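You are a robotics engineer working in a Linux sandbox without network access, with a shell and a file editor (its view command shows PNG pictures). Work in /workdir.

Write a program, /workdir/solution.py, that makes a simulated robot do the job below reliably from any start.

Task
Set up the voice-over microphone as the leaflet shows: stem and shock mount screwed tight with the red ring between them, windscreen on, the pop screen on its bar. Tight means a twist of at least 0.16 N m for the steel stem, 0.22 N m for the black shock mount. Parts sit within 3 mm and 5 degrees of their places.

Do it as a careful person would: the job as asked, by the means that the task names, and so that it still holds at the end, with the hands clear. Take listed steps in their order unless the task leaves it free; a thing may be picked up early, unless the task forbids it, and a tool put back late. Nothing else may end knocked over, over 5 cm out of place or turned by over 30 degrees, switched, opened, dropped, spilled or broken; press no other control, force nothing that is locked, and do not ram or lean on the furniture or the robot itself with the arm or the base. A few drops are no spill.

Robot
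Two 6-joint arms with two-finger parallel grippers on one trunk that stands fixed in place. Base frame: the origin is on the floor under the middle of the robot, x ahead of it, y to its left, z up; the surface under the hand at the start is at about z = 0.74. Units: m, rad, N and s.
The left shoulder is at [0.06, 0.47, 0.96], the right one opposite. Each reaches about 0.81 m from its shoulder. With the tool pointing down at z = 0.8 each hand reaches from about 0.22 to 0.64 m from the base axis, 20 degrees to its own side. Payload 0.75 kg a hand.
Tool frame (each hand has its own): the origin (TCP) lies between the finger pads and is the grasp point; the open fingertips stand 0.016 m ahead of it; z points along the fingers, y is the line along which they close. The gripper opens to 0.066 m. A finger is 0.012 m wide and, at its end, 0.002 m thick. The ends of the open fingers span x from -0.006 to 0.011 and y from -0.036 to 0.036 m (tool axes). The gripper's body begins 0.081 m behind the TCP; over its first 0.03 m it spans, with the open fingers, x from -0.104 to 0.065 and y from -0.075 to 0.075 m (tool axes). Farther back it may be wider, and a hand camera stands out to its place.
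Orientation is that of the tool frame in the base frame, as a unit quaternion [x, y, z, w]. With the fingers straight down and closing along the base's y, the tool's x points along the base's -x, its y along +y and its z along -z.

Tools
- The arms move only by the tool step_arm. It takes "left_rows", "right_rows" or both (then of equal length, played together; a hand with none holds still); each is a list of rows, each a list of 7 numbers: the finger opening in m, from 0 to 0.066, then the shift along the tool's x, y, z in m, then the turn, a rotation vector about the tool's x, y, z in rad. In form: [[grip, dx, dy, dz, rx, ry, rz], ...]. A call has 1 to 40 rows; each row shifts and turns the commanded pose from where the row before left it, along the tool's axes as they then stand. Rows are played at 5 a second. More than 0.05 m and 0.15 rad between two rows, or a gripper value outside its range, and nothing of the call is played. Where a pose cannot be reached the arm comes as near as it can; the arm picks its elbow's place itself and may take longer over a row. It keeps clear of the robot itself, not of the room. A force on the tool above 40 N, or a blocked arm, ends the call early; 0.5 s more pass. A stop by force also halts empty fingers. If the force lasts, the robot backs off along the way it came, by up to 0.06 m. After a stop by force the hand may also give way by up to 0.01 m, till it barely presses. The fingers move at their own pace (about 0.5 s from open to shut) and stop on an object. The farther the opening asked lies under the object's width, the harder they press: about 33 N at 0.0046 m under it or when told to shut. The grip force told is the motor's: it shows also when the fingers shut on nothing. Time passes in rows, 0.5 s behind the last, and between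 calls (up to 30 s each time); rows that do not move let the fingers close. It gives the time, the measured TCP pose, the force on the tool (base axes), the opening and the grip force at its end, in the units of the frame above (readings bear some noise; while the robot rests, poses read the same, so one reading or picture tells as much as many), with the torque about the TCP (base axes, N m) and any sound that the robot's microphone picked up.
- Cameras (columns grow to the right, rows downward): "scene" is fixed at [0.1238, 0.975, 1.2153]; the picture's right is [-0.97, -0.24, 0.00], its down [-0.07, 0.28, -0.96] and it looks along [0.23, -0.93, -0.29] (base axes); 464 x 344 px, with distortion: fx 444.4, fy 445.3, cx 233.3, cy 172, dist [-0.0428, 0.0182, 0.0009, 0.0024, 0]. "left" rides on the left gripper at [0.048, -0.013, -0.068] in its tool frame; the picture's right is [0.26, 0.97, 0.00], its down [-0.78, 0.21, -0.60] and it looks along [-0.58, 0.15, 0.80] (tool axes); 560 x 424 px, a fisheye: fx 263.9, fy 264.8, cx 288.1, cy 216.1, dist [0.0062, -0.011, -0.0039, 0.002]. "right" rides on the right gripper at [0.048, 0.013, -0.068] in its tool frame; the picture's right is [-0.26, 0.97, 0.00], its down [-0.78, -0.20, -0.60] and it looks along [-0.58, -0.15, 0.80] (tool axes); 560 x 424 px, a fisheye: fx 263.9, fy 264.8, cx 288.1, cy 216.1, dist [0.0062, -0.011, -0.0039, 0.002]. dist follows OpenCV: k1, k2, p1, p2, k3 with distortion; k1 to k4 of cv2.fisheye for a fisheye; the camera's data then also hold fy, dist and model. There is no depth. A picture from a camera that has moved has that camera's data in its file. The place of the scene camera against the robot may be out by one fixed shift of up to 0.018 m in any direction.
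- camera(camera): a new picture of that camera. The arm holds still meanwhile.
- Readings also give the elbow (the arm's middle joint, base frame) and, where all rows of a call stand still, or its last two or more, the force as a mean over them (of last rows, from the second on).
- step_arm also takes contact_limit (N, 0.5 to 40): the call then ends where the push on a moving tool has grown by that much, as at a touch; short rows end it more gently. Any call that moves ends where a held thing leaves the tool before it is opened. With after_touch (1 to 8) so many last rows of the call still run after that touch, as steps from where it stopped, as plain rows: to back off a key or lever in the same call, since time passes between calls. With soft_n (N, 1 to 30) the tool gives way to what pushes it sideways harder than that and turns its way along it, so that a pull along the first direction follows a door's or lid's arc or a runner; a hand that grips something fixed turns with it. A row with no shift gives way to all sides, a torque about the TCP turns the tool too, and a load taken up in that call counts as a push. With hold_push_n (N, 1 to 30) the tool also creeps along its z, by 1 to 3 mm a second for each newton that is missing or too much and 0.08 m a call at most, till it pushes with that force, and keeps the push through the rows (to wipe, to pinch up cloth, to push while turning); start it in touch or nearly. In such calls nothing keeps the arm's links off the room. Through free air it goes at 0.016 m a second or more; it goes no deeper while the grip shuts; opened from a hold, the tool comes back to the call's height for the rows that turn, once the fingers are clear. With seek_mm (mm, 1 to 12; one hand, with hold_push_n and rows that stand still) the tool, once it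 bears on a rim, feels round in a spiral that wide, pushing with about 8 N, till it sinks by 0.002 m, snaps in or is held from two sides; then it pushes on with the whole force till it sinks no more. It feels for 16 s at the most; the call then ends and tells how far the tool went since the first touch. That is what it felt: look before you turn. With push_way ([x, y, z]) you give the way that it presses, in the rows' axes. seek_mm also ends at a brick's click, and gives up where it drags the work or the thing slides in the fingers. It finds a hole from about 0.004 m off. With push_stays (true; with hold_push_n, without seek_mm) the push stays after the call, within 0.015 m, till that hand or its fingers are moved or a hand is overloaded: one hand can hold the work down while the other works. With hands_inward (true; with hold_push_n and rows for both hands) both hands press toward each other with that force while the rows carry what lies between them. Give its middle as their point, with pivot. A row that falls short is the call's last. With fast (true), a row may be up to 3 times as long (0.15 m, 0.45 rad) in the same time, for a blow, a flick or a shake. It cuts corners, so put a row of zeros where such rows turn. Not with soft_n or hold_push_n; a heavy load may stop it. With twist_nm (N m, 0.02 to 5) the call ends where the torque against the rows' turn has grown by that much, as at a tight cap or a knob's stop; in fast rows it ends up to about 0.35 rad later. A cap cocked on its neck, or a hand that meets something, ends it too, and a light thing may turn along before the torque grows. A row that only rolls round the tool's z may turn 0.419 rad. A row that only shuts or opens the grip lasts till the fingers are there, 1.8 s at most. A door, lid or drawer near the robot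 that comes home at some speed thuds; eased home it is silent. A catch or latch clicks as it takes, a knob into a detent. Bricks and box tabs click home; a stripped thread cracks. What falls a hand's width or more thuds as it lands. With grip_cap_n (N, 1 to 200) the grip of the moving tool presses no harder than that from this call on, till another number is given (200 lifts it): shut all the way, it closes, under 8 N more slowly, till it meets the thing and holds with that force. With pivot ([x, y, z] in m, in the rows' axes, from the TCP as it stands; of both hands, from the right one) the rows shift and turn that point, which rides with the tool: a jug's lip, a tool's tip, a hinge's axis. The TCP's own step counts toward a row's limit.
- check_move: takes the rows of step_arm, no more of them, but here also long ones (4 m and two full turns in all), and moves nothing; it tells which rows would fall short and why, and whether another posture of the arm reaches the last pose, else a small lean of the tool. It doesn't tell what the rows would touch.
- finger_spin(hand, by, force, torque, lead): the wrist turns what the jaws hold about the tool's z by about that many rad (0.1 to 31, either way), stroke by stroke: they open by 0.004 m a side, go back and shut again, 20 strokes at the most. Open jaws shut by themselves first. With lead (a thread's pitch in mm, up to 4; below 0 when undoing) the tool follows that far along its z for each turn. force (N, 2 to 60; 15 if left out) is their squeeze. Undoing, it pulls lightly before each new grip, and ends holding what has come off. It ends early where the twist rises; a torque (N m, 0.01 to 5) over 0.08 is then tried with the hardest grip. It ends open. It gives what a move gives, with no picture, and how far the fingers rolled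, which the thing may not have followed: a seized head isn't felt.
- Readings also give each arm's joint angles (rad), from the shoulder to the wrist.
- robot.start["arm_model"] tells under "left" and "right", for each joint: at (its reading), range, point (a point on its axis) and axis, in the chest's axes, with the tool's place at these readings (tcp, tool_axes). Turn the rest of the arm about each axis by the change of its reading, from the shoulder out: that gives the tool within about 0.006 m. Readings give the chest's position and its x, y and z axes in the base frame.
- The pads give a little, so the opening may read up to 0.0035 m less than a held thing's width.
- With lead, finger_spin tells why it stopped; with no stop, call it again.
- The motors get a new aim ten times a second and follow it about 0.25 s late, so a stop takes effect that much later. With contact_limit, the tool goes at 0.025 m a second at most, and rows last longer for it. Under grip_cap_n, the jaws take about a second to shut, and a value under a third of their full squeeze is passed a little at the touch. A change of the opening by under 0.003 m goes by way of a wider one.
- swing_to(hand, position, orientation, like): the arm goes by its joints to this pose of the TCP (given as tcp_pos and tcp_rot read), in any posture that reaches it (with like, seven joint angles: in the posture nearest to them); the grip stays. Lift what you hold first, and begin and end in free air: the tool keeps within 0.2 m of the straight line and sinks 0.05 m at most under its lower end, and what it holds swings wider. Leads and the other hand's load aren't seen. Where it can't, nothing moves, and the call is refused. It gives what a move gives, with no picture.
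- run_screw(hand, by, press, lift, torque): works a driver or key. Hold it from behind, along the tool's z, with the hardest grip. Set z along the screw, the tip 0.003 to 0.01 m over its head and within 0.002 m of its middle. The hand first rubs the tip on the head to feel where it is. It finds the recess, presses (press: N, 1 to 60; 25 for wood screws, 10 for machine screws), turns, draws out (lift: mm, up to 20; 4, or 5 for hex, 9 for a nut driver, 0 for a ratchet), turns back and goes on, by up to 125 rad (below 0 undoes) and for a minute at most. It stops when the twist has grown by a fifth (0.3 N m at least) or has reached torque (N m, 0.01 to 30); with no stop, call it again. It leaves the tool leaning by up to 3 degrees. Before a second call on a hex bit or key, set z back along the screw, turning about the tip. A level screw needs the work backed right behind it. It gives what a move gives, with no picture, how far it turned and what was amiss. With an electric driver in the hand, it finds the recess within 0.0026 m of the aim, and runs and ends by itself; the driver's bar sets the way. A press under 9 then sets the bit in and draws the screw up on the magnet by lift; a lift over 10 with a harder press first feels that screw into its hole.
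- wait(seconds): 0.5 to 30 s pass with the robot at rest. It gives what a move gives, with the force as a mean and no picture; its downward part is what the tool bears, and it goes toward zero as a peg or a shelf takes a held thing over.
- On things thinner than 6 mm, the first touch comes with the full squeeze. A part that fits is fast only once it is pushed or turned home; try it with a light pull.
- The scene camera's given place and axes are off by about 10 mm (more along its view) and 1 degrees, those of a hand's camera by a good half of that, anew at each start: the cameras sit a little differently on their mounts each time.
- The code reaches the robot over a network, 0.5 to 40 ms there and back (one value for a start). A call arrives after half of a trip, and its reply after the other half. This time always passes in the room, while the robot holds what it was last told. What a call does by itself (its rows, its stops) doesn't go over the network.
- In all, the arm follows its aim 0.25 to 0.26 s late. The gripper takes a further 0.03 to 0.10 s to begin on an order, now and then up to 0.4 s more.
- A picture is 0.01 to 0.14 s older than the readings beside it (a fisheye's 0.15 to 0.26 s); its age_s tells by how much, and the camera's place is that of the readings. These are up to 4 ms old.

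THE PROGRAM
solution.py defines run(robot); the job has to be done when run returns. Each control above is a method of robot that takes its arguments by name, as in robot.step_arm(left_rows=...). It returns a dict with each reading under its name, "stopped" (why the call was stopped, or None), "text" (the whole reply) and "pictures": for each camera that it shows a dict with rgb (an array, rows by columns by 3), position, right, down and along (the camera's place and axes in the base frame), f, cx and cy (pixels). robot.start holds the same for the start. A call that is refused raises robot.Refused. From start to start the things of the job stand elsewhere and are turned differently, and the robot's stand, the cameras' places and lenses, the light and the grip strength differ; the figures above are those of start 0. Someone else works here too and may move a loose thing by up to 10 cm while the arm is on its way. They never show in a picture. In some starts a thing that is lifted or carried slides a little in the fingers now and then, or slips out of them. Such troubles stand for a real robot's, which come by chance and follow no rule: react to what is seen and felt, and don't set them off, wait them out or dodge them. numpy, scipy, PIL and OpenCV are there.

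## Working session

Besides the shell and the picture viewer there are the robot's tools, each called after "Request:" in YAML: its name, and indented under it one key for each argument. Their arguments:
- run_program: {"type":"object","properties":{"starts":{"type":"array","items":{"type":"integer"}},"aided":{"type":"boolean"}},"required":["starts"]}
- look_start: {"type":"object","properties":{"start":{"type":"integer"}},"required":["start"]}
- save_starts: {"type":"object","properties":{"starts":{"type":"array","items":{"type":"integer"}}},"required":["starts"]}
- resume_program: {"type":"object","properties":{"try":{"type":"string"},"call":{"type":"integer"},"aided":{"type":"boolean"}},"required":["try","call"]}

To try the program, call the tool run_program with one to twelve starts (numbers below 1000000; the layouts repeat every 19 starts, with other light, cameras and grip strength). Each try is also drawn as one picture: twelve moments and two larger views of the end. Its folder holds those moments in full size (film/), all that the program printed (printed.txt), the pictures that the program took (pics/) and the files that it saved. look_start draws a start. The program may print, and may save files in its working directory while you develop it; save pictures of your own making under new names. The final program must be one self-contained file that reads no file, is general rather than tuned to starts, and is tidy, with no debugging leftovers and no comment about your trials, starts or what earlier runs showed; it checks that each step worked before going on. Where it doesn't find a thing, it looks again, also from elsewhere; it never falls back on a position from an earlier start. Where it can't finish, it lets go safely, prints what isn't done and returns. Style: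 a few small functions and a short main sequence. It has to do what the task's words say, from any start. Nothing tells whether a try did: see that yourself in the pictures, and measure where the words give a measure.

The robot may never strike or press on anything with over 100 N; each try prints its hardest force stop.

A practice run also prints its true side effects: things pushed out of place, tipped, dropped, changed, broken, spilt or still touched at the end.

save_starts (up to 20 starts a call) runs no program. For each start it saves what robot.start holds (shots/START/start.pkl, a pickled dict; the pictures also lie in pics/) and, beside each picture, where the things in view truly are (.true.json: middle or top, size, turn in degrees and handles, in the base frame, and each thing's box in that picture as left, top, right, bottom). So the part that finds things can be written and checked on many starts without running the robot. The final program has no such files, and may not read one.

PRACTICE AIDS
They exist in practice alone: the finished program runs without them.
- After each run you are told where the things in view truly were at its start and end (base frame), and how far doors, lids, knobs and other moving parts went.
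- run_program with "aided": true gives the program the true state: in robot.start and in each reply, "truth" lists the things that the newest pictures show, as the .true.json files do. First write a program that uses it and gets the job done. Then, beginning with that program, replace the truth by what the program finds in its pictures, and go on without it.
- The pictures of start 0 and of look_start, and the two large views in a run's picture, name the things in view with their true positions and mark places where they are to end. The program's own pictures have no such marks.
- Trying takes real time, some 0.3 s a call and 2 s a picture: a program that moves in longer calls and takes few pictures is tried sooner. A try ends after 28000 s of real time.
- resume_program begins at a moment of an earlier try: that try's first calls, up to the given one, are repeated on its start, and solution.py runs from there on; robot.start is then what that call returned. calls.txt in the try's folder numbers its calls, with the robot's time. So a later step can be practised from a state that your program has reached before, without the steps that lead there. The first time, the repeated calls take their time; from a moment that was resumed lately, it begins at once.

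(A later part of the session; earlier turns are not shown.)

```bash
cd /workdir; wc -l src/*.py; ls runs | tail -20
```

```text
  242 src/a_geom.py
  161 src/b_vision.py
  192 src/c_arm.py
  164 src/d_bench.py
  126 src/e_plan.py
  267 src/f_skills.py
   43 src/z_main.py
 1195 total
022_start200
022_start206
022_start208
022_start213
022_start214
022_start224
022_start228
022_start233
022_start236
022_start237
023_start201
023_start202
023_start203
023_start204
023_start205
023_start207
024_start200
024_start214
024_start233
024_start237
```

```bash
cd /workdir; cat src/a_geom.py src/b_vision.py
```

```text
"""Assemble the voice-over microphone in the order of its leaflet.

All places are in the board's frame: its origin lies under the middle of the foot, on the
board's top. The hand cameras find that frame, and each part in it, by fitting the parts'
outlines to the edges in their pictures. Each fit also corrects the arm's readings.
"""
import contextlib
import functools
import itertools
from dataclasses import dataclass, replace

import cv2
import numpy as np
from scipy.spatial.transform import Rotation


class Failed(Exception):
    """A step did not work out."""


# ---------------------------------------------------------------- poses

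def pose(R=np.eye(3), p=(0, 0, 0)):
    T = np.eye(4)
    T[:3, :3], T[:3, 3] = R, p
    return T


def shift(x=0.0, y=0.0, z=0.0):
    return pose(p=(x, y, z))


def turn(axis, angle):
    i, j = {"x": (1, 2), "y": (2, 0), "z": (0, 1)}[axis]
    T = np.eye(4)
    T[i, i] = T[j, j] = np.cos(angle)
    T[j, i], T[i, j] = np.sin(angle), -np.sin(angle)
    return T


def twist(v):
    return pose(cv2.Rodrigues(np.array(v[3:], float))[0], v[:3])


def untwist(T):
    return np.r_[T[:3, 3], Rotation.from_matrix(T[:3, :3]).as_rotvec()]


def inv(T):
    return pose(T[:3, :3].T, -T[:3, :3].T @ T[:3, 3])


def at(T, points):
    """Points carried by a pose, or by each of a stack of poses."""
    return np.asarray(points) @ np.swapaxes(T[..., :3, :3], -1, -2) + T[..., None, :3, 3]


def length(v):
    return np.linalg.norm(v, axis=-1)


def unit(v):
    return v / (length(v)[..., None] + 1e-12)


def lean(T):
    """Degrees between a pose's z and the vertical."""
    return np.degrees(np.arccos(np.clip(T[2, 2], -1, 1)))


def grid(*axes):
    return np.array(list(itertools.product(*axes)))


# ---------------------------------------------------------------- shapes

def segment(a, b, gap):
    """Rows of point and direction along a straight edge."""
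    a, b = np.array(a, float), np.array(b, float)
    n = max(2, int(length(b - a) / gap))
    return np.c_[a + np.outer((np.arange(n) + 0.7) / (n + 0.4), b - a), np.tile(unit(b - a), (n, 1))]


class Solid:
    """A block (two widths) or a rod (one) between two heights, given in mm.

    `marks` names the edges that show: t for top, b for bottom, s for sides. A hole has only
    its rim and hides nothing. A rod may bear a rounded cap that is `dome` high.
    """

    def __init__(self, width, z0, z1, marks="tbs", T=np.eye(4), gap=2.0, hole=False, dome=0):
        self.round = np.isscalar(width)
        self.lo = np.r_[-np.ones(2) * width / 2, z0] / 1000
        self.hi = np.r_[np.ones(2) * width / 2, z1] / 1000
        self.marks, self.T, self.gap, self.hole, self.dome = marks, T, gap / 1000, hole, dome / 1000

    def moved(self, T):
        other = object.__new__(Solid)
        other.__dict__.update(self.__dict__, T=T @ self.T)
        return other

    def edges(self, eye):
        eye, r = at(inv(self.T), eye)[0], self.hi[0]
        levels = [z for z, mark in ((self.lo[2], "b"), (self.hi[2], "t")) if mark in self.marks]
        if self.round:
            a = np.arange(0, 2 * np.pi, self.gap / r)
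            c, s = np.cos(a), np.sin(a)
            rows = [np.c_[r * c, r * s, z + 0 * a, -s, c, 0 * a] for z in levels]
            if self.dome:
                rows.append(self.skyline(eye, np.c_[c, s, 0 * a]))
            a = np.arctan2(eye[1], eye[0]) + np.array([-1, 1]) * np.arccos(r / max(r, length(eye[:2])))
            corners = r * np.c_[np.cos(a), np.sin(a)]
        else:
            corners = self.hi[:2] * [[1, 1], [-1, 1], [-1, -1], [1, -1]]
            rows = [segment([*corners[i - 1], z], [*corners[i], z], self.gap) for z in levels for i in range(4)]
        if "s" in self.marks:
            rows += [segment([*c, self.lo[2]], [*c, self.hi[2]], max(self.gap, (self.hi - self.lo)[2] / 18)) for c in corners]
        E = np.vstack(rows + [np.zeros((0, 6))])
        return np.c_[at(self.T, E[:, :3]), E[:, 3:] @ self.T[:3, :3].T]

    def skyline(self, eye, outward):
        """Where the line of sight grazes the cap."""
        core = (self.hi[0] - self.dome) * outward + self.hi * [0, 0, 1]
        sight = unit(core - eye)
        normal = unit(np.cross(sight, np.cross(outward, [0, 0, 1])))
        normal *= np.sign((normal * outward).sum(1))[:, None]
        return np.c_[core + self.dome * normal, np.cross(normal, sight)][normal[:, 2] > 0]

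    def hides(self, eye, points, grow):
        eye = at(inv(self.T), eye)[0]
        d = at(inv(self.T), points) - eye + 1e-12
        a, b = (self.lo - grow - eye) / d, (self.hi + grow - eye) / d
        enter, leave = np.minimum(a, b).max(1), np.maximum(a, b).min(1)
        if self.round:
            A, B = (d[:, :2] ** 2).sum(1), d[:, :2] @ eye[:2]
            root = np.sqrt(np.maximum(B * B - A * (eye[:2] @ eye[:2] - (self.hi[0] + grow) ** 2), 0))
            enter, leave = np.maximum(enter, (-B - root) / A), np.minimum(leave, (-B + root) / A)
        return (np.maximum(enter, 0) < np.minimum(leave, 1)) & (not self.hole)

    def distance(self, points):
        p = at(inv(self.T), points)
        d = np.maximum(self.lo - p, p - self.hi)
        if self.round:
            d = np.c_[length(p[:, :2]) - self.hi[0], d[:, 2]]
        return length(np.maximum(d, 0)) + np.minimum(d.max(1), 0)


def placed(shape, T):
    return [solid.moved(T) for solid in shape]


def outline(solids, eye, blockers=()):
    """The edges of the solids that can be seen from the eye."""
    E = np.vstack([solid.edges(eye) for solid in solids])
    for group, grow in ((solids, -5e-5), (blockers, 1.5e-3)):
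        for solid in group:
            E = E[~solid.hides(eye, E[:, :3], grow)]
    return E


STUD, SOCKET = shift(0.030), shift(-0.042)
MIC_HOLDER, BAR_HOLDER = shift(0.060, -0.115), shift(-0.070, -0.110)
TABLE = Solid((2000, 2000), -50, -9)
BOARD = Solid((238.6, 499.6), -9, 0, "t", gap=6)
HOLDERS = [Solid((25.7, 31.7), 0, 21.5, T=BAR_HOLDER, gap=4), Solid(47.6, 0, 15.7, T=MIC_HOLDER, gap=4)]
FOOT = [Solid((139.4, 109.4), 0, 19.5, gap=3), Solid(8, 19.5, 30, "", STUD),
        Solid((17.4, 23.4), 19.5, 27.4, T=SOCKET), Solid((7.2, 13.1), 27, 27.5, "t", SOCKET, hole=True)]
FLOORS = [TABLE, BOARD, FOOT[0]]
LEAFLET = Solid((100, 1000), -20, 280, T=shift(0.135) @ turn("y", 0.26) @ shift(0.05))
ROBOT_STAND = Solid((380, 1400), 0, 830)


@dataclass(eq=False)
class Part:
    """A part of the kit. Its frame lies in the middle of its underside."""
    name: str
    shape: list
    colour: str
    widths: tuple           # between the fingers: one if it is round, else two
    height: float           # at which the fingers take it
    seat: np.ndarray        # where it is to end
    depth: float            # how far it slides down to its seat
    thread: float = 0.0     # how much of that depth is screwed
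    torque: float = 0.0     # at which its thread is tight
    knurl: float = 0.0      # the height at which the fingers turn it
    deeper: float = 0.0     # how much farther than usual the fingers reach past it
    lying: tuple = ((0, 90),)   # the turns about x and y, in degrees, in which it lies when it has fallen over
    reversible: bool = False
    place: np.ndarray = None
    last_seen: np.ndarray = None
    seated: bool = False

    @property
    def round(self):
        return len(self.widths) == 1

    def points(self):
        return np.vstack([solid.edges(np.array([1, 0, 0]))[:, :3] for solid in self.shape])

    @property
    def middle(self):
        return shift(z=self.points[:, 2].max() / 2)

    @property
    def on_seat(self):
        if self.place is None:
            return False
        off = ((self.place - self.seat) @ self.middle)[:3, 3]
        return length(off[:2]) < 0.0022 and -0.0025 < off[2] < self.thread + 0.0025 and lean(self.place) < 3

    @property
    def solids(self):
        return [] if self.place is None else placed(self.shape, self.place)

    def lose(self):
        if self.place is not None:
            self.place, self.last_seen = None, self.place


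def kit():
    """The parts in the leaflet's order."""
    disc = shift(z=0.070) @ turn("y", np.pi / 2)
    return [
        Part("stem", [Solid(24.8, 0, 60), Solid(7.6, 60, 80.5, "ts")],
             "wood", (0.025,), 0.036, STUD @ shift(z=0.020), 0.010, thread=0.0045, torque=0.16, knurl=0.055),
        Part("ring", [Solid(37.8, 0, 12), Solid(8.9, 11, 12.1, "t", hole=True)],
             "red", (0.038,), 0.012, STUD @ shift(z=0.080), 0.021, reversible=True),
        Part("shock mount", [Solid(24.8, 0, 18, "bs"), Solid(40, 18, 42), Solid(59.8, 30, 42, gap=2.5),
                             Solid(32.7, 41, 42.1, "t", hole=True)],
             "dark", (0.060,), 0.029, STUD @ shift(z=0.092), 0.009, thread=0.0045, torque=0.22, knurl=0.04,
             deeper=0.013, lying=((0, 60), (0, 180))),
        Part("microphone", [Solid(31.9, 0, 88.5), Solid(31.7, 88.5, 124, "s", dome=6), Solid(22, 124, 129, "")],
             "any", (0.032,), 0.072, STUD @ shift(z=0.112), 0.022),
        Part("windscreen", [Solid(49.6, 0, 40.5, "bs", dome=17.5), Solid(37, 40, 53, "")],
             "blue", (0.050,), 0.024, STUD @ shift(z=0.206), 0.036),
        Part("bar", [Solid((5.6, 11.6), 0, 149.7, gap=1)],
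             "any", (0.006, 0.012), 0.082, SOCKET @ shift(z=0.006), 0.022, lying=((0, 90), (90, 0)), reversible=True),
        Part("pop screen", [Solid((15.4, 21.4), 0, 28, "bs"), Solid(87.7, -6, 6, T=disc, gap=3)],
             "dark", (0.016, 0.022), 0.020, SOCKET @ shift(z=0.138), 0.018)]


# ---------------------------------------------------------------- pictures

WHITE = np.array([200, 190, 180])

# One finger in the tool's frame, in mm from its pad: sharp edges, and slices (x0, x1, y0, y1, z).
FINGER_EDGES = np.array([[[-2.65, 0.0, 16.4], [-23.9, 5.87, -42.0]], [[-2.0, -0.2, 16.6], [7.2, 0.06, 17.2]],
                         [[7.37, 2.64, 16.16], [16.39, 21.71, -28.47]]]) / 1000
FINGER_SLICES = np.array([[-3, 8, -0.5, 2.5, 17.5], [-21, 18, 4, 24, -33], [-26, 26, 5, 32, -45],
                          [-25, 25, 5, 35, -58], [-17, 22, 5, 45, -85]]) / 1000


class View:
    """One picture of a hand's fisheye camera, with its brightness and colour cast evened out."""

    def __init__(self, picture):
        rgb = picture["rgb"].astype(np.float32)
        self.rgb = rgb * np.float32(WHITE / np.maximum(np.percentile(rgb, 95, axis=(0, 1)), 30))
        self.focal = np.array([picture["f"], picture["fy"]])
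        self.centre = np.array([picture["cx"], picture["cy"]])
        self.dist = picture["dist"]
        axes = Rotation.from_matrix(np.c_[picture["right"], picture["down"], picture["along"]])
        self.told = pose(axes.as_matrix(), picture["position"])
        self.free = np.zeros(rgb.shape[:2], np.uint8)
        cv2.circle(self.free, tuple(int(c) for c in self.centre), int(1.03 * self.focal[0]), 1, -1)
        cv2.rectangle(self.free, (0, 0), (rgb.shape[1] - 1, rgb.shape[0] - 1), 0, 6)

    def project(self, X):
        r = np.hypot(X[..., 0], X[..., 1]) + 1e-12
        a = np.arctan2(r, X[..., 2])
        bent = a * np.polyval([*self.dist[::-1], 1], np.minimum(a, 1.25) ** 2)
        return X[..., :2] * (bent / r)[..., None] * self.focal + self.centre

    def mask_fingers(self, mount, width):
        for side, i in itertools.product((1, -1), range(len(FINGER_SLICES) - 1)):
            corners = np.vstack([grid(s[:2], side * (s[2:4] + width / 2), s[4:]) for s in FINGER_SLICES[i:i + 2]])
            points = (corners[:, None] + corners).reshape(-1, 3) / 2
            hull = cv2.convexHull(self.project(at(inv(mount), points)).astype(np.int32))
            cv2.fillConvexPoly(self.free, hull, 0)
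            cv2.polylines(self.free, [hull], True, 0, 5)

    def lookup(self, image, px):
        ij = np.clip(px + 0.5, 0, np.array(image.shape[1::-1]) - 1).astype(int)
        return image[ij[..., 1], ij[..., 0]]

    def trace(self, T, E):
        """Where edge points show in the picture, and the edge's normal there."""
        px = self.project(at(T, E[:, :3]))
        return px, unit(self.project(at(T, E[:, :3] + 1e-4 * E[:, 3:])) - px)[..., ::-1] * [1, -1]

    def steps(self, px, normal, span):
        """Offsets and weights of the clearest colour steps along each normal."""
        s = np.arange(-span - 1, span + 1.01, 0.5)
        profile = 0
        for along in (-1.2, 0, 1.2):
            xy = (px + along * normal[:, ::-1] * [-1, 1])[:, None] + s[:, None] * normal[:, None]
            profile = profile + cv2.remap(self.rgb, xy.astype(np.float32), None, cv2.INTER_CUBIC) / 3
        change = profile[:, 2:] - profile[:, :-2]
        g = np.sqrt(change.mean(2) ** 2 + 4 * change.var(2))
        a, b, c = g[:, :-2], g[:, 1:-1], g[:, 2:]
        offset = s[2:-2] + np.clip(0.25 * (a - c) / np.minimum(a - 2 * b + c, -1e-6), -0.5, 0.5)
        strength = ((b >= a) & (b > c)) * np.maximum(b - 2.5, 0)
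        best = np.argsort(-strength, axis=1)[:, :int(2 + span / 6)]
        return np.take_along_axis(offset, best, 1), np.take_along_axis(strength / (strength + 5), best, 1)

    @functools.lru_cache(maxsize=8)
    def tint(self, name):
        """How strongly each pixel has a kind of colour, from 0 to 1; for "any", its brightness and its warmth."""
        r, g, b = np.dsplit(cv2.GaussianBlur(self.rgb, (0, 0), 0.8), 3)
        total = r + g + b + 30
        warmth = (r - b) / total
        if name == "any":
            return np.dstack([2.2 * np.log(total), 17 * warmth])
        return np.clip({"wood": (warmth - 0.04) * 12, "blue": (-warmth - 0.08) * 8, "dark": (360 - total) / 160,
                        "red": ((r - g) / total - 0.12) * 8}[name], 0, 1)


def scan(view, colour, E, poses, width):
    """For each candidate pose, the share of the edges across which a colour changes within `width` pixels."""
    def change(px, way):
        return length(view.lookup(view.tint(colour), px + width * way) - view.lookup(view.tint(colour), px - width * way))

    scores = []
    for chunk in np.array_split(poses, 1 + len(poses) * len(E) // 200000):
        px, normal = view.trace(chunk, E)
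        clutter = 2 * change(px, normal[..., ::-1] * [1, -1]) if colour == "any" else 0
        seen = view.lookup(view.free, px)
        scores.append((np.clip(2 * (change(px, normal) - clutter), 0, 1) * seen).sum(1) / (seen.sum(1) + len(E) / 4 + 1))
    return np.concatenate(scores)


class Fit:
    """Lays an outline on a picture's edges.

    The outline's pose in the camera is `guess @ twist(spread @ u)`, with u held near zero by
    a unit normal prior. `edges(eye)` gives the outline as seen from a point. `share` tells how
    much of it lies on edges in the end, `merit` also how well, and `info` how firmly the picture
    fixes u.
    """
    NOISE = 1.0

    def __init__(self, view, edges, guess, spread):
        self.view, self.edges, self.guess, self.spread = view, edges, guess, spread
        self.u = np.zeros(spread.shape[1])
        self.share, self.merit, self.count, self.info = 0.0, 0.0, 0, np.zeros((len(self.u),) * 2)
        for width in (1.0, 0.25, 0, 0):
            self.improve(width)
        self.change = twist(spread @ self.u)

    def improve(self, width):
        view, k = self.view, len(self.u)
        T = self.guess @ twist(self.spread @ self.u)
        E = self.edges(inv(T)[:3, 3])
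        E = E[view.lookup(view.free, view.project(at(T, E[:, :3]))) > 0]
        if len(E) < 16:
            return
        px, normal = view.trace(T, E)
        nudged = np.array([self.guess @ twist(self.spread @ (self.u + 1e-3 * e)) for e in np.eye(k)])
        J = ((view.project(at(nudged, E[:, :3])) - px) * normal).sum(2).T * 1e3
        span = np.clip(np.ceil(2.5 * width * np.percentile(length(J), 90)), 2, 36)
        offsets, weights = view.steps(px, normal, span)
        du = np.random.default_rng(0).normal(size=(80 if span > 3 else 1, k)) * width
        du[0] = 0
        for scale in np.geomspace(max(span / 4, 1), 0.6, 9):
            moved = du @ J.T
            fits = weights / (1 + ((offsets - moved[..., None]) / scale) ** 2) ** 1.5
            w = fits.max(2)
            aim = offsets[np.arange(len(E)), fits.argmax(2)]
            info = (w[:, None] * J.T) @ J / self.NOISE ** 2
            du = np.linalg.solve(info + np.eye(k), ((w * aim) @ J / self.NOISE ** 2 - self.u)[..., None])[..., 0]
        best = np.argmax(w.sum(1) - 0.5 * length(self.u + du) ** 2)
        self.u, self.info, self.count = self.u + du[best], info[best], len(E)
        near = np.maximum(0.0005 * view.focal[0] / length(at(T, E[:, :3])), 1.1)
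        self.share = np.mean(((abs(offsets - moved[best, :, None]) < near[:, None]) & (weights > 0.2)).any(1))
        self.merit = self.share + (w[best].sum() - 0.5 * self.u @ self.u) / (len(E) + 10)


def pooled(fits):
    """The change of pose that several fits with one guess and one spread agree on."""
    prior = np.eye(len(fits[0].u))
    u = np.linalg.solve(prior + sum(f.info for f in fits), sum((f.info + prior) @ f.u for f in fits))
    return twist(fits[0].spread @ u)


def finger_outline(width):
    return np.vstack([segment(*((edge + [0, width / 2, 0]) * [1, side, 1]), 0.0012)
                      for edge in FINGER_EDGES for side in (1, -1)])


def find_mount(views, widths, told):
    """The camera's true pose on the hand, from where the fingers show in its pictures."""
    across, along = np.linspace(-0.015, 0.015, 25), np.linspace(-0.027, 0.027, 28)
    poses = np.array([shift(*v) @ inv(told) for v in grid(across, across, along)])
    score = sum(scan(view, "dark", finger_outline(width)[::3], poses, 4) for view, width in zip(views, widths))
    guess, spread = poses[score.argmax()], np.diag([0.002] * 3 + [0.012] * 3)
    fits = [Fit(view, lambda eye, w=width: finger_outline(w), guess, spread) for view, width in zip(views, widths)]
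    fits = [fit for fit in fits if fit.share > 0.55]
    if not fits:
        raise Failed("the fingers are not recognised in the hand's camera")
    return inv(guess @ pooled(fits))
```

```bash
cd /workdir; cat src/c_arm.py src/d_bench.py
```

```text
# ---------------------------------------------------------------- arms

OPEN = 0.066
PAD, PINCH = shift(0.003, 0, 0.010), shift(0.005, 0, 0.015)
UPPER, CRANK, FORE, HAND = 0.3, 0.05955, 0.3, 0.1998
BOARD_TOP = 0.749


class Chain:
    """The six joints of one arm."""

    def __init__(self, start, side):
        self.sign = start["arm_model"][side]["axis"][0][2]
        self.shoulder = np.add(start["chest position"], start["arm_model"][side]["point"][1])

    def links(self, q):
        steps = [shift(*self.shoulder) @ turn("z", self.sign * q[0]), turn("y", q[1]),
                 shift(CRANK, 0, UPPER) @ turn("y", q[2]), shift(z=FORE) @ turn("z", self.sign * q[3]),
                 turn("y", q[4]), shift(z=HAND) @ turn("z", self.sign * q[5])]
        return list(itertools.accumulate(steps, np.matmul))

    def forward(self, q):
        return self.links(q)[-1]

    def inverse(self, T):
        w, upper = T[:3, 3] - HAND * T[:3, 2] - self.shoulder, np.hypot(UPPER, CRANK)
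        d = min(length(w), upper + FORE - 1e-4)
        heading, pitch = np.arctan2(w[1], w[0]), np.arctan2(length(w[:2]), w[2])
        a = pitch - np.arccos((upper ** 2 + d * d - FORE ** 2) / (2 * upper * d)) - np.arctan2(CRANK, UPPER)
        b = pitch + np.arccos((FORE ** 2 + d * d - upper ** 2) / (2 * FORE * d))
        M = (turn("z", heading) @ turn("y", b)).T @ T
        return np.array([self.sign * heading, a, b - a, self.sign * np.arctan2(M[1, 2], M[0, 2]),
                         np.arccos(np.clip(M[2, 2], -1, 1)), self.sign * np.arctan2(M[2, 1], -M[2, 0])])


def loads(q):
    """How strongly the arm's weight bears on shoulder, elbow and wrist."""
    upper, fore, hand = np.sin([q[1] + 0.2, q[1] + q[2], q[1] + q[2] + q[4] * np.cos(q[3])])
    return np.array([upper + fore / 2, fore + hand / 3, hand])


class Calibration:
    """A Kalman filter for where the fingers truly are against the foot at given joint readings.

    Its state: the board's place and heading (4), the foot's shift on it (3), joint offsets (6),
    the sag of three joints (3), the fingers' offset on the wrist (6), and a remainder (6) that
    holds only near the last picture's place.
    """
    SPREAD = np.r_[0.03, 0.03, 0.004, 0.05, 0.0005, 0.0005, 0.004, [0.02] * 3, [0.05] * 3, [0.006] * 3,
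                   0.001, 0.001, 0.002, [0.007] * 3, [0.0007] * 3, [0.002] * 3]

    def __init__(self, chain, x, y, heading):
        self.chain, self.last = chain, np.zeros(6)
        self.state = np.r_[x, y, BOARD_TOP, heading, np.zeros(24)]
        self.cov = np.diag(self.SPREAD ** 2)

    def terms(self, q, s):
        foot = shift(*s[:3]) @ turn("z", s[3]) @ shift(*s[4:6]) @ turn("z", s[6])
        return foot, s[7:13] + np.insert(s[13:16] * loads(q), [0, 2, 3], 0), twist(s[16:22] + s[22:])

    @property
    def base(self):
        """The robot's base frame as seen from the foot."""
        return inv(self.terms(self.last, self.state)[0])

    def tool(self, q, state=None):
        foot, offsets, fingers = self.terms(q, self.state if state is None else state)
        return inv(foot) @ self.chain.forward(q + offsets) @ fingers

    def joints(self, T):
        foot, offsets, fingers = self.terms(self.last, self.state)
        q = self.chain.inverse(foot @ T @ inv(fingers))
        return q - self.terms(q - offsets, self.state)[1]

    def doubt_foot(self):
        """Allows for the foot, and the board under it, having been nudged."""
        self.cov[:7, :7] += np.diag(np.r_[0.0002, 0.0002, 0, 0.0005, self.SPREAD[4:7]] ** 2)

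    def arrive(self, q):
        keep = np.exp(-0.02 - length((q - self.last) * [4, 4, 3, 1, 1, 1]))
        fade = np.r_[np.ones(22), np.full(6, keep)]
        self.state, self.last = self.state * fade, q
        self.cov = self.cov * np.outer(fade, fade) + np.diag(self.SPREAD ** 2 * (1 - fade ** 2))

    def correct(self, mount, view, solids, blockers, on_foot):
        """Fits solids that stand on the foot or on the board, and learns from it if they fit."""
        used = np.r_[np.ones(4), np.full(3, on_foot), np.ones(21)]
        camera, *nudged = (self.tool(self.last, used * (self.state + 1e-5 * e)) @ mount for e in np.eye(29, 28, -1))
        A, fit = np.array([untwist(camera @ inv(T)) for T in nudged]).T * 1e5, None
        for doubt in (0, 2, 6):
            wider = self.cov + np.diag((doubt * self.SPREAD * np.repeat([0.05, 1, 0.1, 1], [4, 3, 15, 6])) ** 2)
            trial = Fit(view, lambda eye: outline(solids, eye, blockers), inv(camera), np.linalg.cholesky(A @ wider @ A.T))
            if not fit or trial.share > fit.share + 0.1:
                fit, cov = trial, wider
            if fit.share > 0.85 or fit.count < 60:
                break
        if fit.share > 0.7:
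            gain = cov @ A.T @ np.linalg.inv(fit.spread).T
            self.state = self.state + gain @ fit.u
            self.cov = cov - gain @ (np.eye(6) - np.linalg.inv(np.eye(6) + fit.info)) @ gain.T
        return fit


def between(A, B, step, angle):
    """Evenly spaced poses on the straight way from A to B, without A."""
    d = untwist(inv(A) @ B)
    n = int(max(length(d[:3]) / step, length(d[3:]) / angle)) + 1
    return [A @ twist(d * (i + 1) / n) for i in range(n)]


class Hand:
    """One arm with its gripper and camera. It may carry a `load`, whose pose in the tool is `hold`."""

    def __init__(self, robot, side):
        self.robot, self.side, self.chain = robot, side, Chain(robot.start, side)
        self.outward = np.sign(self.chain.shoulder[1])
        self.read(robot.start)
        self.aim, self.grip, self.way = self.reading, OPEN, np.zeros(6)
        self.mount = inv(self.reading) @ View(robot.start["pictures"][side]).told
        self.calibration = Calibration(self.chain, 0, 0, 0)
        self.load = self.hold = self.origin = self.goal = None

    def read(self, reply):
        side = self.side
        self.reply, self.width = reply, reply[side + "_width"]
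        self.reading = pose(Rotation.from_quat(reply[side + "_tcp_rot"]).as_matrix(), reply[side + "_tcp_pos"])
        self.q = self.chain.inverse(self.reading)

    @property
    def tool(self):
        return self.calibration.tool(self.q)

    def swing(self, aim):
        turned = Rotation.from_matrix(aim[:3, :3]).as_quat()
        self.read(self.robot.swing_to(hand=self.side, position=aim[:3, 3].tolist(), orientation=turned.tolist()))
        self.aim = aim

    def play(self, aims):
        """Sends the commanded pose through these poses of the base frame."""
        aims = [T for A, B in zip([self.aim] + aims, aims) for T in between(A, B, 0.048, 0.145)]
        for i in range(0, len(aims), 40):
            part = [self.aim] + aims[i:i + 40]
            rows = [[self.grip, *untwist(inv(A) @ B).tolist()] for A, B in zip(part, part[1:])]
            self.read(self.robot.step_arm(**{self.side + "_rows": rows}))
            self.aim = self.reading if self.reply["stopped"] or "commanded pose" in self.reply["text"] else part[-1]
            if self.load and not self.holds(self.load):
                part, self.load = self.load, None
                part.lose()
                raise Failed(f"the {part.name} has slipped out of the fingers")
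            if self.reply["stopped"]:
                raise Failed(f"the {self.side} arm has stopped: {self.reply['stopped']}")

    def lead(self, q):
        """How far the joints' commands must lie beyond q, against their sag and their friction."""
        shoulder, elbow, wrist = loads(q)
        sag = np.array([0, 4 + 13 * shoulder, 2 + 8 * elbow + 5 * wrist, 0, 2 * wrist, 0])
        friction = np.array([2.7, 2 + 11.3 * shoulder, 8.3, 3.5, 4, 3.3])
        return (self.way * friction - sag) / 1000

    def move(self, *poses, step=0.025, angle=0.11, learn=0.0, onward=False):
        """Moves straight through the poses, and learns a share of what the joints then lack.

        The way begins where the hand is or, if it goes `onward`, where it was last sent.
        """
        start, self.goal = self.goal if onward else self.tool, poses[-1]
        aims, q = [], self.calibration.joints(start)
        for T in [T for A, B in zip((start,) + poses, poses) for T in between(A, B, step, angle)]:
            last, q = q, self.calibration.joints(T)
            self.way = np.clip(self.way + (q - last) / 0.0005, -1, 1)
            aims.append(self.chain.forward(q + self.lead(q)))
        self.play(aims)
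        if learn:
            learn = max(learn, 1 - 0.0012 / (length((self.tool - poses[-1])[:3, 3]) + 1e-6))
            self.aim = self.chain.forward(q + self.lead(q) + learn * (self.q - q))

    def set_grip(self, width):
        self.grip = min(width, OPEN)
        self.play([self.aim])

    def holds(self, part):
        return min(part.widths) - 0.004 - 0.004 * part.round < self.width < max(part.widths) + 0.003

    def shut(self, part):
        self.set_grip(0)
        if not self.holds(part):
            raise Failed(f"the fingers have missed the {part.name}")

    def picture(self):
        self.read(self.robot.wait(seconds=0.5))
        return View(self.robot.camera(camera=self.side)["pictures"][self.side])


# ---------------------------------------------------------------- what is where

def stance(heading, tilt):
    """The tool pointing down, then leant forward by `tilt` toward `heading` (degrees)."""
    return turn("z", np.radians(heading)) @ turn("y", np.radians(180 - tilt))


def find_board(hand, view):
    """The board's rough place and heading in the base frame."""
    guesses = grid(np.arange(0.26, 0.64, 0.008), np.arange(-0.26, 0.2, 0.008), np.radians(np.arange(-18, 19, 3)))
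    camera = inv(hand.reading @ hand.mount)
    poses = np.array([camera @ shift(x, y, BOARD_TOP) @ turn("z", a) for x, y, a in guesses])
    score = sum(scan(view, colour, outline(solids, np.array([0, 0, 1.0]))[::5], poses, 9)
                for colour, solids in (("wood", [BOARD, FOOT[0]]), ("dark", FOOT[:1])))
    return guesses[score.argmax()]


class Bench:
    """The two hands and what they know about the parts."""

    def __init__(self, robot):
        self.hands = [Hand(robot, "left"), Hand(robot, "right")]
        self.parts, self.random = kit(), np.random.default_rng(0)

    def solids(self, without=None):
        parts = [part for part in self.parts if not without or part.name != without.name]
        return FOOT + HOLDERS + [solid for part in parts for solid in part.solids]

    def doubt_foot(self):
        for hand in self.hands:
            hand.calibration.doubt_foot()

    def look(self, hand):
        """Takes a picture, places the hand by the firm things in it, and the load in the hand."""
        view, load = hand.picture(), hand.load
        view.mask_fingers(hand.mount, hand.width)
        if load:
            load.place = hand.tool @ hand.hold
        firm = FOOT + [s for part in self.parts if part.seated and part.thread for s in part.solids]
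        rest = [s for part in self.parts if not (part.seated and part.thread) for s in part.solids]
        correct = functools.partial(hand.calibration.correct, hand.mount, view)
        hand.calibration.arrive(hand.q)
        foot = correct(firm, HOLDERS + rest, on_foot=True)
        board = correct([BOARD] + HOLDERS, firm + rest, on_foot=False)
        if foot.share <= 0.7 < board.share:
            foot = correct(firm, HOLDERS + rest, on_foot=True)
        if foot.count > 100 and foot.share < 0.35:
            raise Failed("the foot is not seen where it should be")
        view.camera, view.sure = hand.tool @ hand.mount, max(foot.share, board.share) > 0.7
        if load:
            hand.hold = self.find_hold(view, hand)
            load.place = hand.tool @ hand.hold
        return view

    def find_hold(self, view, hand):
        """The load's pose in the fingers, in which it may have crept, swung or slid down."""
        place, slid = hand.tool @ hand.hold, [3, 0.4, 3, 12, 70, 12]
        trials = [(place, spread) for spread in ([0.3, 0.3, 0.3, 4, 7, 4], slid, [8, 1, 8, 30, 250, 30])]
        trials += [(shift(z=z) @ place, slid) for z in (-0.007, -0.014, -0.021, -0.028, 0.007)]
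        return inv(hand.tool) @ self.best_fit(view, hand.load, trials, hand.tool @ PINCH).place

    def confirm(self, hand, part, doubt):
        """Makes sure that a loose part is still within some mm of where it was seen, and places it more exactly."""
        trials = [(part.place, spread) for spread in ([doubt, doubt, 0.2, 0, 0, 10 * doubt], [4, 4, 1, 40, 40, 60])]
        fit = self.best_fit(self.look(hand), part, trials)
        if fit.share < 0.55:
            raise Failed(f"the {part.name} is no longer where it was")
        part.place = fit.place

    def fit(self, view, part, place, spread, frame=None):
        """Fits a part near a place, from which it may be off by `spread` (mm, mrad) about its middle or a frame."""
        frame = pose(p=(place @ part.middle)[:3, 3]) if frame is None else frame
        shape, others = placed(part.shape, inv(frame) @ place), placed(self.solids(part), inv(frame))
        fit = Fit(view, lambda eye: outline(shape, eye, others), inv(view.camera) @ frame,
                  np.diag(spread)[:, np.array(spread) > 0] / 1000)
        fit.frame, fit.place = frame, frame @ fit.change @ inv(frame) @ place
        return fit

    def best_fit(self, view, part, trials, frame=None):
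        """Tries places and spreads in turn; a later one has to fit clearly better."""
        best = None
        for count, (place, spread) in enumerate(trials):
            fit = self.fit(view, part, place, spread, frame)
            if not best or (fit.share > 0.6 and fit.merit > best.merit + 0.07):
                best = fit
            if count >= 2 and best.share > 0.93:
                break
        return best


def floor(spots):
    """The height of what lies under these spots."""
    return np.max([np.where((abs(spots) < solid.hi[:2]).all(1), solid.hi[2], -1) for solid in FLOORS], axis=0)


def rests(part, leans, step):
    """The poses in which a part rests on level ground with its middle over the origin, a step of degrees apart."""
    for about_x, about_y in leans:
        tipped = turn("x", np.radians(about_x)) @ turn("y", np.radians(about_y))
        reach = 180 if abs(tipped[2, 2]) < 0.9 else 0 if part.round else 90
        for yaw in range(-reach, reach + 1, step):
            T = turn("z", np.radians(yaw)) @ tipped @ inv(part.middle)
            yield shift(z=-at(T, part.points)[:, 2].min()) @ T


def likely_places(bench, views, part, colour, tiles, leans):
    """The free places, within squares of 8 cm, at which the views look most like the part."""
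    places, scores = [], []
    for corner, rest in itertools.product(tiles, rests(part, leans, 6 if len(leans) > 1 else 15)):
        spots = corner + grid(*[np.arange(20) * 0.004] * 2)
        spots = np.c_[spots, floor(spots)]
        poses = np.tile(rest, (len(spots), 1, 1))
        poses[:, :3, 3] += spots
        score = 0
        for view in views:
            E = outline(part.shape, at(inv(poses[210]), view.camera[:3, 3])[0])
            score += scan(view, colour, E[::1 + len(E) // 40], inv(view.camera) @ poses, 2.7)
        room = np.min([solid.distance(spots + [0, 0, 0.012]) for solid in bench.solids(part)], axis=0)
        places.append(poses)
        scores.append(score * (room > 0.005))
    places, scores = np.concatenate(places), np.concatenate(scores)
    for _ in range(8 + 8 * len(leans)):
        best = places[scores.argmax()]
        scores[length(places[:, :3, 3] - best[:3, 3]) < 0.018] = 0
        yield best


def guesses(bench, views, part):
    """Groups of places to try: where the part was or is kept, standing anywhere, or fallen near where it was."""
    holder = {"microphone": MIC_HOLDER, "bar": BAR_HOLDER}.get(part.name)
    yield [T for T in (part.last_seen, holder) if T is not None]
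    yield likely_places(bench, views, part, part.colour, 0.08 * grid(range(-2, 2), range(-4, 5)) - [0.04, 0], [(0, 0)])
    if part.last_seen is not None:
        tiles = 0.08 * grid(range(-2, 2), range(-2, 2)) + part.last_seen[:2, 3]
        yield likely_places(bench, views, part, "any", tiles, [(0, 0), *part.lying])


def match(bench, views, part, place, spread):
    """Fits a part to all views near a place; gives the share of its outline that they bear out, and its place."""
    for scale in (1, 0.4, 0.15):
        fits = [bench.fit(view, part, place, scale * np.array(spread)) for view in views]
        share = sum(fit.share * fit.count for fit in fits) / (sum(fit.count for fit in fits) + 15)
        if share < 0.45:
            break
        place = fits[0].frame @ pooled([fit for fit in fits if fit.share > share - 0.15]) @ inv(fits[0].frame) @ place
    dbg('match', part.name, round(share, 2), mm(place), [f'{fit.share:.2f}/{fit.count}' for fit in fits])
    return share, place


def locate(bench, views, part):
    """A part's place in the views, level or propped on something. None if it is not seen."""
    best, found = 0.6, None
    for places in guesses(bench, views, part):
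        for guess, propped in itertools.product(places, (0, 1)):
            share, place = match(bench, views, part, guess, [5, 5, 8 * propped, 100 * propped, 100 * propped, 100])
            if share - 0.06 * propped > best:
                best, found = share - 0.06 * propped, place
            if best > 0.88 and lean(found) < 20:
                break
        if best > 0.78:
            break
    return found
```

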